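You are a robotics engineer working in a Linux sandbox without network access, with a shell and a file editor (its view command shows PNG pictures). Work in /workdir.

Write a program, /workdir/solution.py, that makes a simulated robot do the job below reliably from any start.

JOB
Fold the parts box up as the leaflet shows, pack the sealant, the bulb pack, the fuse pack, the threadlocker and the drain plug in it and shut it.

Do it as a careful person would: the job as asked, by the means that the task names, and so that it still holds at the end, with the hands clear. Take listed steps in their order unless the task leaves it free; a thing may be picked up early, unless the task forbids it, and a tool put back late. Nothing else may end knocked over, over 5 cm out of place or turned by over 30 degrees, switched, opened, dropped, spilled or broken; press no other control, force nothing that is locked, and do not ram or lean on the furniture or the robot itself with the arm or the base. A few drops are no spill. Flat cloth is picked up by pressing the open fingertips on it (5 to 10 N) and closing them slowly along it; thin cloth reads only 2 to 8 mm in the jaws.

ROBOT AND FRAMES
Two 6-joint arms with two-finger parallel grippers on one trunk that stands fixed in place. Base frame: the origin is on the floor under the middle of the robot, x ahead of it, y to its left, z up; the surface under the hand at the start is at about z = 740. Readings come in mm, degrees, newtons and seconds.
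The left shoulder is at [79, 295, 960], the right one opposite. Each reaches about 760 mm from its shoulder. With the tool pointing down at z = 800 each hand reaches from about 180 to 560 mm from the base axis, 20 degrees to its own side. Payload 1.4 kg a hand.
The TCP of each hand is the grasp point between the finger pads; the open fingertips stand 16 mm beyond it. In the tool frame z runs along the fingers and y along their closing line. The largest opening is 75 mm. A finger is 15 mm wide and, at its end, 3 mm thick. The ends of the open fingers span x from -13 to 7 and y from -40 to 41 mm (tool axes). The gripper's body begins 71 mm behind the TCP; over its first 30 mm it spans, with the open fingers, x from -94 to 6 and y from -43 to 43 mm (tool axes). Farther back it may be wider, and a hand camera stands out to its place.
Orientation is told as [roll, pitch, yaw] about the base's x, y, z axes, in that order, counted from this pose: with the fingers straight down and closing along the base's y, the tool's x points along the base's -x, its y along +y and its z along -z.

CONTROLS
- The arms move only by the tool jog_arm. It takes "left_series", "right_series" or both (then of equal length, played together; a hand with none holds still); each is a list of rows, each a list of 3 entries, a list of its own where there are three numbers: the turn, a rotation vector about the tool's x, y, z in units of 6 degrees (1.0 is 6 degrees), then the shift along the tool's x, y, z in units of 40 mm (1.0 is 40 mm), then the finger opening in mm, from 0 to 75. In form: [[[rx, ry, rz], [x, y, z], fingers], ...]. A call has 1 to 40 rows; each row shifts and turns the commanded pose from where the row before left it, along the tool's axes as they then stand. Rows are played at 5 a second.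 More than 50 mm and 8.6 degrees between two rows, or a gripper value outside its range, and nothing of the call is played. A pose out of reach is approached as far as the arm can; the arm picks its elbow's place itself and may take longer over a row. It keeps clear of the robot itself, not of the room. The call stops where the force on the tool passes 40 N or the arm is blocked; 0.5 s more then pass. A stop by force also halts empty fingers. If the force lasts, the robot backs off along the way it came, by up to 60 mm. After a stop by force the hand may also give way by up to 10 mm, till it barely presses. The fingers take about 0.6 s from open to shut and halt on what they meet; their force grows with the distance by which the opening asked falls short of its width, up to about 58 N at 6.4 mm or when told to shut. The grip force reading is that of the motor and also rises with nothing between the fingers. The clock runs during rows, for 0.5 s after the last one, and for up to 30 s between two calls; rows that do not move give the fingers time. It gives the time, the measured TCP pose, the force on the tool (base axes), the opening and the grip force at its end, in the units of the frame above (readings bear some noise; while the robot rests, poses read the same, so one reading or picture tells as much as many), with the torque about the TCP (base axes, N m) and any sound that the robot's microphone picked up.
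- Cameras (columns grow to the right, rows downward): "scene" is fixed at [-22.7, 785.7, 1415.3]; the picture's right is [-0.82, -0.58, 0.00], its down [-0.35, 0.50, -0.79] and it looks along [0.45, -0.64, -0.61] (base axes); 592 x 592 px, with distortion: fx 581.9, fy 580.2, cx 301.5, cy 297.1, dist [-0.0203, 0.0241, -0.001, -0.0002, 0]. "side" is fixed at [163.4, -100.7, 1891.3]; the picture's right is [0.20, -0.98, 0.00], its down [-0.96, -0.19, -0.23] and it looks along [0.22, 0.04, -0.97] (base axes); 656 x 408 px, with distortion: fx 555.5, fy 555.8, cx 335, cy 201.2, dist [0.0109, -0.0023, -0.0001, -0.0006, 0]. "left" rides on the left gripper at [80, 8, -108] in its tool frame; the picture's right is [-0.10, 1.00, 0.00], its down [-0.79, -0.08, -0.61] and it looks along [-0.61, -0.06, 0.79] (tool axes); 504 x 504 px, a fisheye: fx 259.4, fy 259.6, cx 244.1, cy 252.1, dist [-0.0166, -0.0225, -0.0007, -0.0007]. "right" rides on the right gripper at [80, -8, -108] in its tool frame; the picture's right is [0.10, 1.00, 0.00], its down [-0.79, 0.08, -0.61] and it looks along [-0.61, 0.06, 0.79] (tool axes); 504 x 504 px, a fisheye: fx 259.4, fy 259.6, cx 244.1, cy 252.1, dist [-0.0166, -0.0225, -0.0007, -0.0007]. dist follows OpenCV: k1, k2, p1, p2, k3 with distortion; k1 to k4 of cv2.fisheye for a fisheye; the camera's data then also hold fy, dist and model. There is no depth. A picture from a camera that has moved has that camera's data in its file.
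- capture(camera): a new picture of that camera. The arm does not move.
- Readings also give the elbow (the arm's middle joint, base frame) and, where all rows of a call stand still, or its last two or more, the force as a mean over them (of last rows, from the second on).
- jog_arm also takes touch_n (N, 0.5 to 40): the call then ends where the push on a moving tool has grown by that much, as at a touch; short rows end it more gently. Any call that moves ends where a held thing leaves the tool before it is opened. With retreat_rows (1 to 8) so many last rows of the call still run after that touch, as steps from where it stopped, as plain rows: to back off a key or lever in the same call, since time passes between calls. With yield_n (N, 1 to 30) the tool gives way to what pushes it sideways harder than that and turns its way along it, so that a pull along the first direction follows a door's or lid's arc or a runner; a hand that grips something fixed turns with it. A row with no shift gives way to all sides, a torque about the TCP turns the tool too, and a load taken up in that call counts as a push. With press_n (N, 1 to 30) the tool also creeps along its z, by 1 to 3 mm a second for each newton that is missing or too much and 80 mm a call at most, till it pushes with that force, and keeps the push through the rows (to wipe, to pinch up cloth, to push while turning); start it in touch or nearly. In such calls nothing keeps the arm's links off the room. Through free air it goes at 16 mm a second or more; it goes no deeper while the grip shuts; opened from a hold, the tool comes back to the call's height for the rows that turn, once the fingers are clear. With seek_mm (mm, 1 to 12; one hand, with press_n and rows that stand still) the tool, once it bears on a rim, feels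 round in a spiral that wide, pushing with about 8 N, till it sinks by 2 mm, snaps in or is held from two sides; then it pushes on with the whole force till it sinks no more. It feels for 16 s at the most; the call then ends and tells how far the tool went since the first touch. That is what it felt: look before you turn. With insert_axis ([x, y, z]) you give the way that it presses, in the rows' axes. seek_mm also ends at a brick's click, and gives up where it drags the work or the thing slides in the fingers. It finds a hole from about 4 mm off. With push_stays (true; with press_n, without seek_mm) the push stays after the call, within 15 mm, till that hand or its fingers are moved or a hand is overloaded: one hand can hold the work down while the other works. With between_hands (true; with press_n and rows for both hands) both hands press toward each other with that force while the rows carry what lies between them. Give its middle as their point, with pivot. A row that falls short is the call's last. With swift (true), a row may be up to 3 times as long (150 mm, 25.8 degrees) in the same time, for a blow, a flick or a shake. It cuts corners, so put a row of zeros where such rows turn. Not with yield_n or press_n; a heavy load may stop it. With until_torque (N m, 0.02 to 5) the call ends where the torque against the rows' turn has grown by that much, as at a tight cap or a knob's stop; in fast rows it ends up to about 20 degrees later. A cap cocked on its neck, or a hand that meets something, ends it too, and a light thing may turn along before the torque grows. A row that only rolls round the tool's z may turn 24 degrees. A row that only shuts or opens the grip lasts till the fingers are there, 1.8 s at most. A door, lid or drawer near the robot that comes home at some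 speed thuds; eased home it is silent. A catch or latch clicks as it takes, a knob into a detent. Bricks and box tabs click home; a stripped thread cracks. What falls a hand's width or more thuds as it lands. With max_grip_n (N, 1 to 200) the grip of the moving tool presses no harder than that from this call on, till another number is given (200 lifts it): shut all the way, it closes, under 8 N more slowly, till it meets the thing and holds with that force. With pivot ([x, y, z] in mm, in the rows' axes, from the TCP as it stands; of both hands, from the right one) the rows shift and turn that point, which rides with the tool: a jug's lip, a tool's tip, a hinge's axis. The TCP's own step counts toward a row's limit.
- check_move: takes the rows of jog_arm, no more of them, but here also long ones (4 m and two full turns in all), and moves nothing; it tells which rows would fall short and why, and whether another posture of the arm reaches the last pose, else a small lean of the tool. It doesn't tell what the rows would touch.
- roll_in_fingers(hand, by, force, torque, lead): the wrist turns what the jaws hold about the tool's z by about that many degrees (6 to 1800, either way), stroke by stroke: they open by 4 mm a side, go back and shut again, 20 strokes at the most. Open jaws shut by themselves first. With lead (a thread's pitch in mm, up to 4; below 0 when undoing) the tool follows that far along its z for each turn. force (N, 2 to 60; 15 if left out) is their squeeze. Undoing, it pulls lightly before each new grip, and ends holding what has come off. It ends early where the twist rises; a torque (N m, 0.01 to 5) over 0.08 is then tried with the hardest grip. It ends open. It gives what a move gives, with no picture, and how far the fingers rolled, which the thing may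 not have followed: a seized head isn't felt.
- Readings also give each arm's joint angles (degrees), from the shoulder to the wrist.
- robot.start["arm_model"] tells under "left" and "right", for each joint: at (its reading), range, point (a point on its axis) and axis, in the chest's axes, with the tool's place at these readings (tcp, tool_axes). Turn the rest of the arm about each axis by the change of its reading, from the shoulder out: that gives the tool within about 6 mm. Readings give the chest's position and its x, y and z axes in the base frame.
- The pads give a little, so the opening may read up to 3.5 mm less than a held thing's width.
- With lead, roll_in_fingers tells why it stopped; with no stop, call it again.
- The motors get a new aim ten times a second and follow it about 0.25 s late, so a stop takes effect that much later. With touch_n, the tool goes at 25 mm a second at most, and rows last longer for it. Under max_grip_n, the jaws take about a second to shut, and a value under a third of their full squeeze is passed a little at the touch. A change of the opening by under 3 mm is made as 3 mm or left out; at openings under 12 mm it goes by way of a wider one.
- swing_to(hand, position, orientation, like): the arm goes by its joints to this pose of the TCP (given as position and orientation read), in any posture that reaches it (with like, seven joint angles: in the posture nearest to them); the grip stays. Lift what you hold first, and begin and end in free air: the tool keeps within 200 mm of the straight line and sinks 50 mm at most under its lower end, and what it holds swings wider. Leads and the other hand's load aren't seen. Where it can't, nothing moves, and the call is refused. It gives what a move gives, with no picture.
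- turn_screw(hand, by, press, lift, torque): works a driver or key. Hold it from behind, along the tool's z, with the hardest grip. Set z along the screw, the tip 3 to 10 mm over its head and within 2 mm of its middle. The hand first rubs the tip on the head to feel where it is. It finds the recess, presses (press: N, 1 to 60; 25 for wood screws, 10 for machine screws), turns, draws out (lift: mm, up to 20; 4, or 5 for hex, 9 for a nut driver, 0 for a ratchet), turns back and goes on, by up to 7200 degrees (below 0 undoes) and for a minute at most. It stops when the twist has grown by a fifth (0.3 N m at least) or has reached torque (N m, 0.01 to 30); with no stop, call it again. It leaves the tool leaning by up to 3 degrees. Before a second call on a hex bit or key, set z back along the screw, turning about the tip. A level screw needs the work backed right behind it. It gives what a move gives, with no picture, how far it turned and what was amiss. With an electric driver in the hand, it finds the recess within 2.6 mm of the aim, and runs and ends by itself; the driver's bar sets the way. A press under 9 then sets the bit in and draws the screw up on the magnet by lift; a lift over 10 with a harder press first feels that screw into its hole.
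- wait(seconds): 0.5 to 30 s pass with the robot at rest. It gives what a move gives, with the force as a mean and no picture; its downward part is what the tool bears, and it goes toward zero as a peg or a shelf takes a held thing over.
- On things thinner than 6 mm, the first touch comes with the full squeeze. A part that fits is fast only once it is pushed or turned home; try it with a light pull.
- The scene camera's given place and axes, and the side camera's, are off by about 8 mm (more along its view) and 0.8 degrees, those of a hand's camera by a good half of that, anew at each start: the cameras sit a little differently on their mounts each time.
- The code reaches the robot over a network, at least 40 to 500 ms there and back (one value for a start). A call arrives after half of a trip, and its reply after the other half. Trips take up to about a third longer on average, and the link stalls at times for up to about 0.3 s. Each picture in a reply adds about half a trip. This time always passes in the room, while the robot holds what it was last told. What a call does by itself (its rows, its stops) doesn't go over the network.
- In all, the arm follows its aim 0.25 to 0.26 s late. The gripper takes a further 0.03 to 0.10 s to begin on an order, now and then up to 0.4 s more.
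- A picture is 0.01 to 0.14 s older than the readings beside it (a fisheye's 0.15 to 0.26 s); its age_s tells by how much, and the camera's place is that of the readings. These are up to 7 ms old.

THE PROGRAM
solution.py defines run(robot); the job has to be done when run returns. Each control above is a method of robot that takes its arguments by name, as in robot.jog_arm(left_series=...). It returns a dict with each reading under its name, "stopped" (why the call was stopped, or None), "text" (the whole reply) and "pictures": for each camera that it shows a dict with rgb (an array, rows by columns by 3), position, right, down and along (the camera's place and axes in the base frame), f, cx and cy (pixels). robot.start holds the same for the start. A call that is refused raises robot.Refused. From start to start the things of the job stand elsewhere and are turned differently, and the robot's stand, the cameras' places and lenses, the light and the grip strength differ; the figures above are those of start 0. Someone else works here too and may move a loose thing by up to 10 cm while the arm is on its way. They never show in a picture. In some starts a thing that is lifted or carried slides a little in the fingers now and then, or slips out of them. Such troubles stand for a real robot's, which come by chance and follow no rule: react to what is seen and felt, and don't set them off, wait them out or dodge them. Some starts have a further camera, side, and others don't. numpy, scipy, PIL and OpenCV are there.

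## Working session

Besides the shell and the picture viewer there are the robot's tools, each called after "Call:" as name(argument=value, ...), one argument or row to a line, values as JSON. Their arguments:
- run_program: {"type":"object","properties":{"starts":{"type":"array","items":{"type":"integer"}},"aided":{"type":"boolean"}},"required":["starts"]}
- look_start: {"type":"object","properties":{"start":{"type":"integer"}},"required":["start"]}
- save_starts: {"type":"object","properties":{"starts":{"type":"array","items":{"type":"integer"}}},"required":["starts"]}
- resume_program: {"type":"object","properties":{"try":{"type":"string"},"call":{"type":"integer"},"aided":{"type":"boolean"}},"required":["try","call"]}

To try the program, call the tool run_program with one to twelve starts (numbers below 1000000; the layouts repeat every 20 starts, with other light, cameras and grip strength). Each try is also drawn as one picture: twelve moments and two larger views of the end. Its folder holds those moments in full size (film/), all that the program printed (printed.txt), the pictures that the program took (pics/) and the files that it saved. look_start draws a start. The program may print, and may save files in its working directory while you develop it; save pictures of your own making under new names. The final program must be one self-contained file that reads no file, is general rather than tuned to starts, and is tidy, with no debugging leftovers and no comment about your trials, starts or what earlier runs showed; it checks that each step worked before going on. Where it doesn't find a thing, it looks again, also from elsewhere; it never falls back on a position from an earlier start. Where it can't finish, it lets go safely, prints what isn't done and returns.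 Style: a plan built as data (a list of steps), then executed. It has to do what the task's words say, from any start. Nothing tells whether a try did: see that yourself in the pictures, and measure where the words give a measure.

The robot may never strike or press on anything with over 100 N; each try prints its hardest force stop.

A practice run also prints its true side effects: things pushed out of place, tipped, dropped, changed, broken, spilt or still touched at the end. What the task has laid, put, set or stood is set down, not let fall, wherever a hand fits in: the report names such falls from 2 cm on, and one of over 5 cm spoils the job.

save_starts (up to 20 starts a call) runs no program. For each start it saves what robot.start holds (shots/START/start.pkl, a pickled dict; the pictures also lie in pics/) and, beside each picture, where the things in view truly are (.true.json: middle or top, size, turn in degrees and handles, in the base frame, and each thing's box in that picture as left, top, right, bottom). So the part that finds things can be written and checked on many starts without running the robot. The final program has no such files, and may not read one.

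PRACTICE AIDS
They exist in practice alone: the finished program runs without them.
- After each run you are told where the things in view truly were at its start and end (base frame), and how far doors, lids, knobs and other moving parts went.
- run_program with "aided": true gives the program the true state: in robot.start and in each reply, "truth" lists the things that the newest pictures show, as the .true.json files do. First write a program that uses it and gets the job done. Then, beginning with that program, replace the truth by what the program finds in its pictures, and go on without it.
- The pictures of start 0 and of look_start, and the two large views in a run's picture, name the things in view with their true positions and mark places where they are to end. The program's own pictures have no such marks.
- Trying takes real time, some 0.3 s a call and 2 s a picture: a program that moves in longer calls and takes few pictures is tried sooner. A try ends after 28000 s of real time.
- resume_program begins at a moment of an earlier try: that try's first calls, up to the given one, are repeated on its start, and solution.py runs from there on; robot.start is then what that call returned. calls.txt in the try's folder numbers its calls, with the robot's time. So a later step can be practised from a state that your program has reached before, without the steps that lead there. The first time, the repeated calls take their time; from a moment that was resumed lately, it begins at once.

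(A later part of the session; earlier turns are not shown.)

View /workdir/v/m.png

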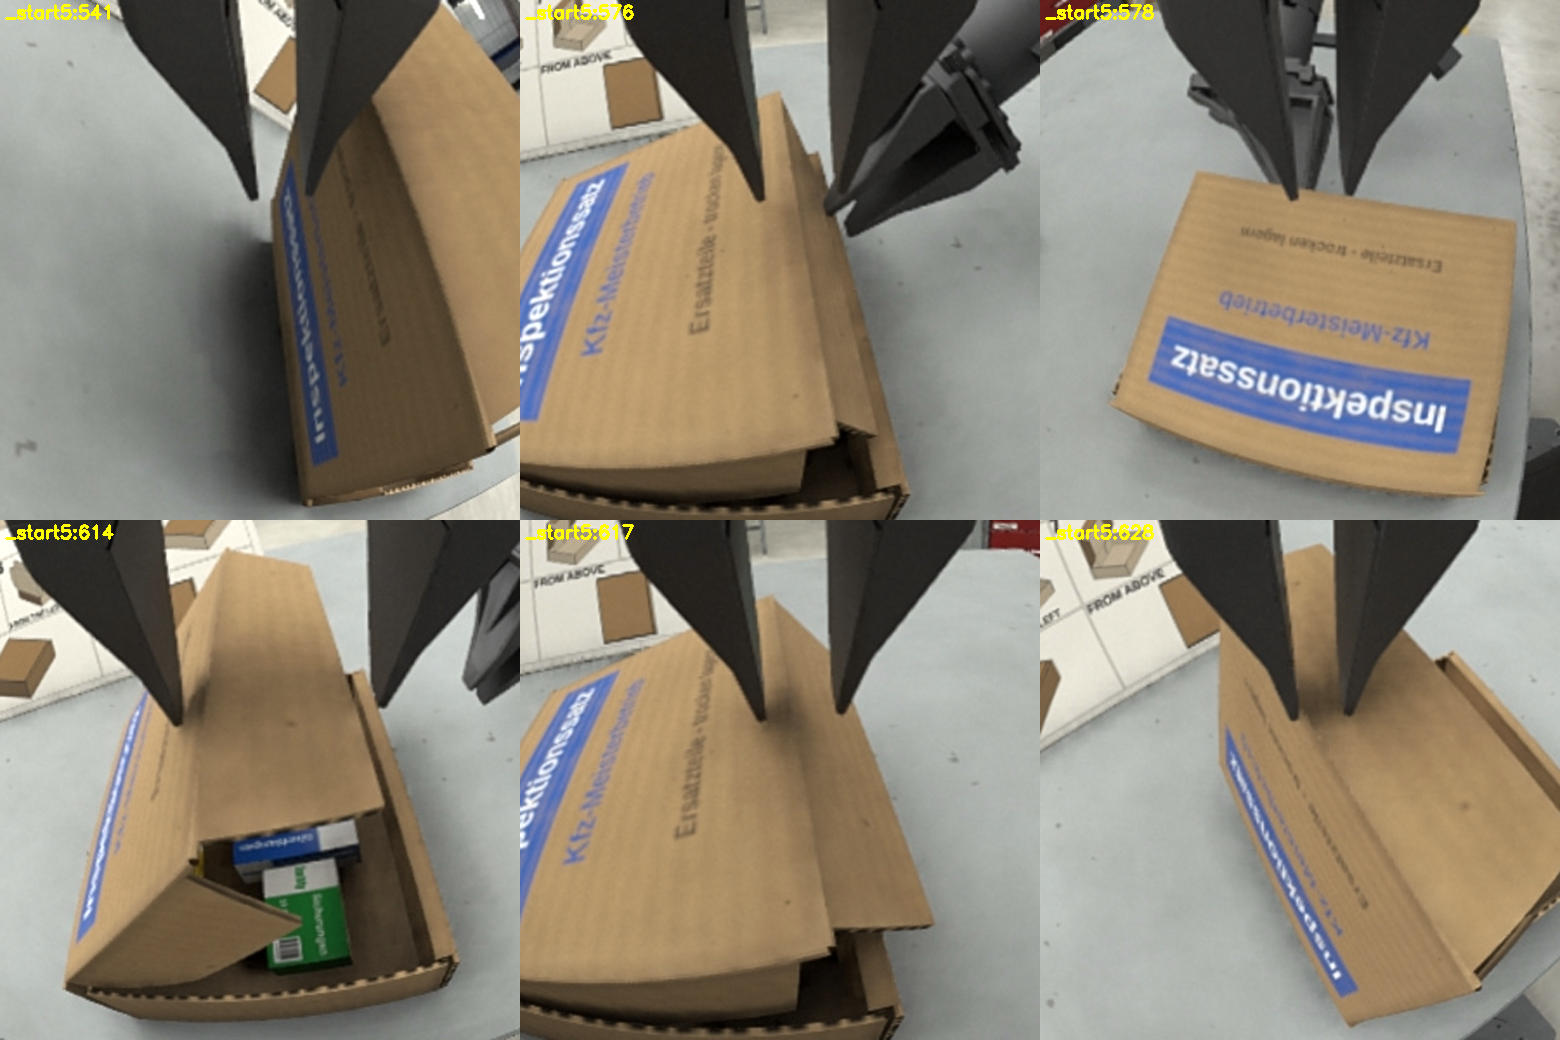

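```bash
cd /workdir/dev; python step.py 076_start5 28 1 | cut -c1-170 | sed 's/shut_lid:1//' | sed -n '1,4p;14,40p'; for r in 076_start5:2 076_start10:0 075_start3:0 075_start15:0; do echo $r;  python step.py ${r%:*} 28 ${r#*:} | cut -c1-170 | sed 's/shut_lid:1//' | tail -11 | head -9; done
```

```text
579 612 l 21 [ -4.4 -22.9 101.6] [ -4.4 -34.  110.8] miss [-4, 2, -14] F [6, -4, -1] w 14.4 0.0   
580 613 l 9 [-15.2  10.7 134.4] [-15.2   0.4 144.5] miss [-5, -2, -12] F [-2, 2, 1] w 14.4 0.2   
581 614 l 5 [-19.6   4.3 126.8] [-19.6  -6.1 136.7] miss [-5, -1, -13] F [-1, 1, 2] w 14.4 0.0   
582 615 l 6 [-19.1  -4.7 125.7] [-31.7 -48.8 164. ] miss [-4, 0, -11] F [-3, 3, 1] w 59.7 0.1   
592 619 l 4 [-15.2  -1.  103.8] [-14.6 -56.2 101.7] miss [0, 3, 1] F [-2, 4, -1] w 55.3 0.1   
593 619 l 1 [-15.3  -1.4 103.8] [-14.5 -56.5 101.7] miss [0, 3, 1] F [-3, 5, 0] w 55.1 0.0   
594 619 l 1 [-15.1  -2.1 103.9] [-14.4 -57.  101.6] miss [0, 2, 1] F [-2, 4, 2] w 54.9 0.1   
595 621 l 4 [-15.5   5.2 106.2] [-14.5 -58.7 100.6] miss [-1, 5, 18] F [-5, 8, 6] w 64.2 0.0   
596 621 l 1 [-16.4   4.3 104.9] [-15.4 -59.3  99.7] miss [-2, 4, 17] F [-1, 3, 15] w 63.8 0.0   
597 621 l 4 [-17.    8.7 109.6] [-15.1 -60.3  98.5] miss [-3, 7, 33] F [-7, 11, 22] w 69.9 0.1   
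598 621 l 2 [-17.7   8.9 104.2] [-15.5 -59.8  92.6] miss [-3, 7, 28] F [-7, 10, 30] w 69.7 0.0   
599 619 l 7 [-14.3  -4.6 103.8] [-13.1 -54.7 101.6] miss [1, 0, 2] F [3, -4, 2] w 50.2 0.0   
600 621 l 4 [-16.    2.2 105.8] [-14.8 -57.  100.3] miss [-1, 2, 18] F [-4, 8, 7] w 59.5 0.1   
601 621 l 2 [-15.9   2.3 103.9] [-14.6 -56.8  98.9] miss [-1, 2, 16] F [-1, 0, 18] w 59.3 0.1   
602 621 l 4 [-16.5   7.7 109.1] [-14.8 -57.   97.9] miss [-2, 6, 33] F [-7, 10, 21] w 65.7 0.1   
603 621 l 2 [-17.8   7.7 103.6] [-15.7 -56.8  92.3] miss [-4, 6, 27] F [-3, 5, 32] w 65.5 0.0   
604 619 l 7 [-13.7  -8.2 103.1] [-12.9 -53.6 101.3] miss [1, -4, 1] F [6, -7, 3] w 45.4 0.1   
605 619 l 1 [-13.5  -6.7 102.9] [-12.8 -52.3 100.7] miss [1, -2, 1] F [-4, 5, 0] w 45.6 0.1   
606 621 l 4 [-16.3   1.  104.1] [-15.4 -53.3  99.5] miss [-2, 1, 16] F [-4, 8, 6] w 54.5 0.1   
607 621 l 1 [-16.1   0.7 103.3] [-15.  -53.4  98.6] miss [-1, 1, 15] F [2, -3, 15] w 54.3 0.1   
608 621 l 3 [-17.5   6.4 106.8] [-15.6 -54.1  97.3] miss [-3, 4, 31] F [-6, 10, 20] w 61.2 0.0   
609 621 l 2 [-17.5   6.3 103.4] [-15.4 -53.4  93.4] miss [-3, 4, 27] F [-5, 7, 30] w 60.6 0.1   
610 back_off:1111 l 3 [-17.4   6.5 109.9] [-15.6 -53.9  99.1] miss [-3, 4, 33] F [-5, 6, 12] w 61.4 0.0   
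611 back_off:1112 l 3 [-17.4   6.4 109.9] [-15.6 -54.   99.1] miss [-3, 4, 33] F [-2, 6, 12] w 61.4 0.1   
612 back_off:1116 l 9 [-38.   -6.9 154.8] [-35.8 -67.5 143.3] miss [1, -2, -15] F [-3, 7, -1] w 61.8 0.1   
613 free_front:1357 r 13 [  40.5 -136.2   65.9] [  40.5 -144.2   54.6] miss [0, -1, 0] F [-6, 3, 2] w 13.9 0.1   
614 cap l true [384, -28] 0 est [386.  -32.  738.1] {'flap': 66, 'FFE': 90, 'FW': 90, 'IW': 179, 'lid': 57, 'NWi': 96, 'NFE': 90, 'NS': 90}
076_start5:2
660 615 l 1 [-16.3   1.  122.7] [-18.1 -52.9 127.3] miss [-1, 2, -5] F [5, -6, 2] w 54.1 0.4   
661 615 l 3 [-17.4  -0.1 122.6] [-17.8 -48.6 123.4] miss [-2, 3, 4] F [-1, -1, 2] w 48.5 1.1   
662 615 l 1 [-16.9  -1.  119.4] [-17.2 -49.5 120. ] miss [-2, 2, 0] F [-3, 0, 2] w 48.5 1.3   
663 619 l 4 [-17.3  -3.2 103.4] [-16.7 -59.1 101.1] miss [-2, 1, 1] F [-5, 3, 1] w 55.9 1.1   
664 621 l 4 [-16.1  -1.2  86.9] [-14.4 -66.4  81.9] miss [-1, -2, -1] F [-1, -2, 3] w 65.4 0.9   
665 621 l 4 [-15.7   2.3  75.5] [-12.7 -68.6  64.7] miss [-1, 0, 0] F [-4, 2, 2] w 71.8 1.1   
666 626 l 7 [-9.9 -6.2 66.7] [-16.9 -76.7  89.7] miss [5, -8, -7] F [5, -5, 0] w 74.5 0.2   
667 626 l 1 [-14.1  -0.3  72.9] [-21.3 -70.9  95.2] miss [1, -2, -2] F [-2, 0, -1] w 74.5 0.1   
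668 626 l 3 [-13.   -1.9  66. ] [-20.3 -72.5  88.7] miss [2, -2, 2] F [-2, 2, 2] w 74.5 0.0   
076_start10:0
546 621 l 1 [-14.2   1.2  84.5] [-10.7 -70.1  74.4] miss [1, -2, 9] F [-2, -2, 8] w 72.0 1.3   
547 619 l 7 [-11.7  -8.7  94.6] [-10.3 -59.8  92.6] miss [4, -5, -8] F [4, -11, 1] w 51.2 1.3   
548 619 l 1 [-12.3  -6.3 100.3] [-11.2 -57.4  98.4] miss [3, -2, -2] F [4, -8, 0] w 51.2 1.3   
549 619 l 1 [-12.2  -5.1 107. ] [-11.2 -56.3 104.7] miss [3, -1, 5] F [2, -6, 1] w 51.2 1.3   
550 621 l 4 [-13.4  -2.4  90.5] [-11.5 -62.   86.1] miss [2, -3, 3] F [1, -3, 2] w 59.8 1.1   
551 621 l 1 [-13.7  -2.1  88.6] [-11.8 -61.6  83.8] miss [1, -2, 1] F [-1, 0, 2] w 59.8 2.1   
552 621 l 4 [-15.2   0.4  75. ] [-11.9 -65.3  64.8] miss [0, -2, -1] F [-6, 5, 1] w 66.6 1.7   
553 626 l 7 [-16.    3.3  73.7] [-23.8 -67.9  94.7] miss [-1, 1, -1] F [2, -1, 2] w 74.6 0.4   
554 626 l 3 [-15.9   0.5  63.9] [-23.1 -70.4  86. ] miss [-1, 1, -1] F [1, -1, 2] w 74.6 0.4   
075_start3:0
475 598 l 1 [-16.1  -1.3 120.6] [-16.4 -49.7 121.2] miss [-1, 2, 1] F [-2, 0, 3] w 48.4 1.4   
476 598 l 4 [-16.   -2.6 103.6] [-15.8 -58.2 101.3] miss [-1, 1, 1] F [-7, 4, 2] w 55.7 1.1   
477 598 l 4 [-15.9  -0.7  86.4] [-14.3 -65.9  81.6] miss [-1, -1, -1] F [-4, 2, 1] w 65.3 1.0   
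478 598 l 4 [-16.1   2.   74.3] [-12.9 -68.9  63.7] miss [-1, -1, -2] F [-3, 1, 2] w 71.7 0.6   
479 599 l 7 [-14.7   1.5  71.4] [-21.9 -69.5  93.1] miss [0, 0, -3] F [2, -4, 1] w 74.6 0.2   
480 599 l 1 [-14.4   1.2  71.9] [-21.7 -69.8  93.9] miss [0, -1, -3] F [4, -6, 0] w 74.6 0.5   
481 599 l 3 [-12.6  -4.   69.3] [-19.9 -74.5  92.3] miss [2, -4, 5] F [-1, 1, 4] w 74.6 0.1   
482 599 l 1 [-12.   -3.1  65.9] [-19.1 -73.7  89.1] miss [3, -3, 2] F [0, 0, 1] w 74.6 0.1   
483 599 l 1 [-13.3  -3.1  65.3] [-20.6 -73.7  87.4] miss [2, -3, 1] F [-3, 4, 1] w 74.4 0.0   
075_start15:0
485 598 l 4 [-15.5  -2.6  87.9] [-14.2 -66.5  83.4] miss [-1, -3, 0] F [-5, 1, 3] w 64.1 1.1   
486 598 l 4 [-15.8   0.1  74.4] [-12.4 -70.6  64.3] miss [-1, -3, -1] F [-4, 1, 2] w 71.5 1.8   
487 598 l 1 [-15.5   0.3  74.4] [-12.3 -70.5  64.1] miss [-1, -2, -1] F [-4, 0, 3] w 71.6 1.1   
488 599 l 7 [-8.7  1.9 68.1] [-14.4 -69.6  89.9] miss [7, 0, -7] F [2, -4, 1] w 74.9 0.0   
489 599 l 1 [-14.1   6.   68.6] [-20.5 -65.6  89.7] miss [1, 4, -6] F [1, -3, 0] w 74.9 0.0   
490 599 l 1 [-13.9   2.5  74.1] [-21.1 -68.8  95.9] miss [1, 0, -1] F [2, -2, -3] w 74.9 0.1   
491 599 l 3 [-12.6  -2.7  66.6] [-19.9 -73.7  89.3] miss [2, -3, 2] F [0, 0, 2] w 74.9 0.0   
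492 599 l 1 [-12.8  -2.5  66.8] [-20.3 -73.5  89.3] miss [2, -3, 2] F [3, -3, 1] w 74.9 0.0   
493 599 l 1 [-12.9  -2.5  66.3] [-20.4 -73.5  88.8] miss [2, -3, 2] F [2, -1, 3] w 74.9 0.1   
```

```bash
cd /workdir/dev; python - <<'EOF'
from ed import *
cut('p6','        for flap in (106, 116, 126):','        self.bench.move(arm, self.on_top_of_lid(86, 70','''        for flap in (114, 120, 128):
            trim = self.hands.track(arm, [self.on_corner(64, flap, 54)], within=3, trim=trim, step=5)
            self.hands.track(arm, [self.on_corner(71, flap, 64), self.on_corner(78, flap - 5, 70)],
                             within=3, times=2, trim=trim, step=5)
            down = [self.on_top_of_lid(lid, 70, -18, 75, 2) for lid in (79, 86)]
            self.hands.track(arm, down, within=4, times=2, trim=trim, step=5, rotation=4)
            if arm.miss(down[-1]) < 10:
                break
            again = [self.on_top_of_lid(72, 52, -18, 75), self.on_corner(74, 70, 52, (0, 0)), self.on_corner(72, 100, 56)]
            self.hands.track(arm, again, within=4, times=2, trim=trim, step=5)
        else:
            raise Trouble("the flap does not go in behind the front wall")
''')
sub('p6','''        grip = hand_pose(hinge + Y * e * (39 + 5 * s), -90 * s * e, pitch)
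        rest =''','''        pitch += (side == "far") * 0.5 * max(0, self.box.pose[0, 3] - 378)
        grip = hand_pose(hinge + Y * e * (39 + 5 * s), -90 * s * e, pitch)
        rest =''')
sub('p8','''            if isinstance(step, Chore):
                return False
        return isinstance(step, Chore) or self.has_kept(step)
''','''            return isinstance(step, Fold) and self.has_kept(step, [True])
        return isinstance(step, Chore) or self.has_kept(step, [False, True])
''')
sub('p8','''    def has_kept(self, step):
        """Measures the creases of a step; if they fall short, once more from above."""''','''    def has_kept(self, step, looks):
        """Measures the creases of a step; each look is taken from above or from where the hand is."""''')
sub('p8','''            for again in (False, True):
                if again:''','''            for from_above in looks:
                if from_above:''')
sub('p8','def achieve(self, step, tries=4)','def achieve(self, step, tries=5)')
sub('p8','''    left = job.work(PLAN)
    job.finish()
''','''    try:
        left = job.work(PLAN)
    finally:
        job.finish()
''')
EOF
python dry5.py 10 12 18 19 28; python dry2.py 18 | grep -v "roll_front\|hook_tabs\|wall_top"
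```

```text
                                   330       340       350       360       370       380       390       400       410
10 turn in the far back ear       11j5      12j5      13j5      14j5      14j5       9j3     -15j3     -29j3     -43j3
12 turn in the far front ear       9j5       9j5       9j5       8j5      11j5      10j5      10j5      10j3      13j3
18 fold up the near wing       11j2c25   13j2c15    15j2c5      18j2      20j2      22j2      25j2      27j2      30j2
19 fold up the far wing           32j5      32j5      32j5      31j5      31j5      31j5      31j5      31j5      31j5
28 tuck the lid in                27j3      26j3      25j3      24j3      23j3      22j3      21j3      17j3      12j3
  carry seal r 18 0 [579, -342] -> [383, -430]
== 18 station [390, 38]
  tight right fold_ear 1469 {'arm': (11, ''), 'joint': (-15, [38, 82, 14, 91, 109, 105])}
  TROUBLE 10 turn in the far back ear the right arm does not reach [473.   4. 791.] [('fold_ear', 1469), ('move', 1117), ('move', 70)]
  tight right back_off 1133 {'joint': (3, [20, 65, 32, 85, 68, -92])}
  tight right go_to 1122 {'joint': (3, [19, 63, 35, 85, 69, -89])}
  carry seal r 18 0 [383, -430] -> [377, -16]
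  carry bulb r 18 0 [504, -471] -> [396, 59]
  draw fuse [667, -386] [527, -383]
  carry fuse r 18 0 [527, -383] -> [341, 58]
  draw thre [652, 362] [513, 373]
  carry thre l 18 0 [513, 373] -> [445, 33]
  carry drai l 24 0 [594, 447] -> [344, 19]
  tight right shut_lid 1630 {'box': (-11, '')}
  robot 977 cpu 27
```

```bash
cd /workdir/dev; python - <<'EOF'
from ed import *
sub('p6','''        pitch += (side == "far") * 0.5 * max(0, self.box.pose[0, 3] - 378)
''','')
EOF
python - <<'EOF'
from dry5 import *
for y,yaw in ((-38,0),(-25,-3),(-50,3)):
  print(y,yaw)
  for p in (-5,0,5,10,15):
    PLAN[10].how['pitch']=p
    print(p,*[f"{w[0]:4.0f}j{w[2]}" for w in (one(10,x,y,yaw) for x in range(350,411,10))])
EOF
```

```text
-38 0
-5   18j3   15j3   11j3    1j3  -18j3  -27j3  -36j3
0   19j5   20j5   20j5   19j5   15j3    6j3  -10j3
5   17j5   18j5   18j5   17j5   12j3    2j3  -18j3
10   15j5   16j5   16j5   15j3    9j3   -3j3  -20j3
15   13j5   14j5   14j5   10j3    3j3  -17j3  -24j3
-25 -3
-5   18j3   15j3   11j3    1j3  -18j3  -27j3  -36j3
0   17j5   17j5   16j5   15j5   15j5    7j3  -10j3
5   15j5   15j5   14j5   14j5   11j5   -0j3  -20j3
10   13j5   13j5   12j5   12j5   12j3    3j3  -17j3
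15   11j5   10j5   10j5    9j3    9j3   -3j3  -20j3
-50 3
-5   17j5   15j3   11j3    2j3  -18j3  -27j3  -35j3
0   15j5   16j5   16j5   17j5   15j3    7j3   -8j3
5   13j5   14j5   15j5   15j5   12j3    3j3  -17j3
10   11j5   12j5   13j5   13j5    6j3   -9j3  -22j3
15    9j5   10j5   11j5    8j3   -4j3  -20j3  -28j3
```

```bash
cd /workdir/dev; python - <<'EOF'
from ed import *
sub('p6','''-90 * s * e, pitch)
        rest =''','''-90 * s * e, np.interp(self.box.pose[0, 3], (370, 386), (pitch, 0)))
        rest =''')
sub('p6','''        return self.astray() < (8 if norm(self.stations["far"] - self.stations["near"]) else 15)''','''        return self.astray() < (15 if abs(self.stations["far"][0, 3] - USUAL_X) < 6 else 8)''')
sub('p6','np.clip(self.bench.table_edge + 102, 374, 390)','np.clip(self.bench.table_edge + 102, USUAL_X, 390)')
sub('p6','SPOTS = {','USUAL_X = 374                                           # where the box lies unless the stand or the table\'s edge forbid it\nSPOTS = {')
sub('p8','''[{name: (-60, 100)}], {name: 78})''','''[{name: (-60, 100)}], {name: 78}, "near")''')
EOF
python dry5.py 10 12; (python dry2.py 18 | grep -v "roll_front\|hook_tabs\|wall_top\|carry" > /tmp/a.txt &) ;  python dry2.py 9 | grep -v "roll_front\|hook_tabs\|wall_top\|carry"; cat /tmp/a.txt
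```

```text
                                   330       340       350       360       370       380       390       400       410
10 turn in the far back ear       11j5      12j5      13j5      14j5      14j5      17j5      15j3       6j3     -10j3
12 turn in the far front ear       9j5       9j5       9j5       8j5      11j5      10j5      11j5      10j5      10j5
  tight left go_over 1788 {'plate': (-1, '')}
  CHEST go_over 1788 6
  CHEST lower 1800 6
== 9 station [346, -38]
  tight left break_crease 1395 {'stand': (4, '')}
  tight left fold_over 1431 {'stand': (7, '')}
  tight left shut_lid 1630 {'box': (-11, '')}
  robot 1037 cpu 30
```

```bash
cd /workdir; cat /tmp/a.txt; cat > dev/use.sh <<'EOF'
#!/bin/bash
# use.sh dev | final
cd /workdir
if [ "$1" = final ]; then python -c "
import sys; sys.path.insert(0,'dev'); import mk; open('solution.py','w').write(mk.source())"
else printf "import sys; sys.path.insert(0,'/workdir/dev')\nfrom dj import *\ndef run(robot): dev_run(robot$2)\n" > solution.py; fi
python -c "import solution" && wc -l solution.py
EOF
chmod +x dev/use.sh; dev/use.sh dev
```

```text
== 18 station [390, 38]
  draw fuse [667, -386] [527, -383]
  draw thre [652, 362] [513, 373]
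  tight right shut_lid 1630 {'box': (-11, '')}
  robot 979 cpu 31
3 solution.py
```

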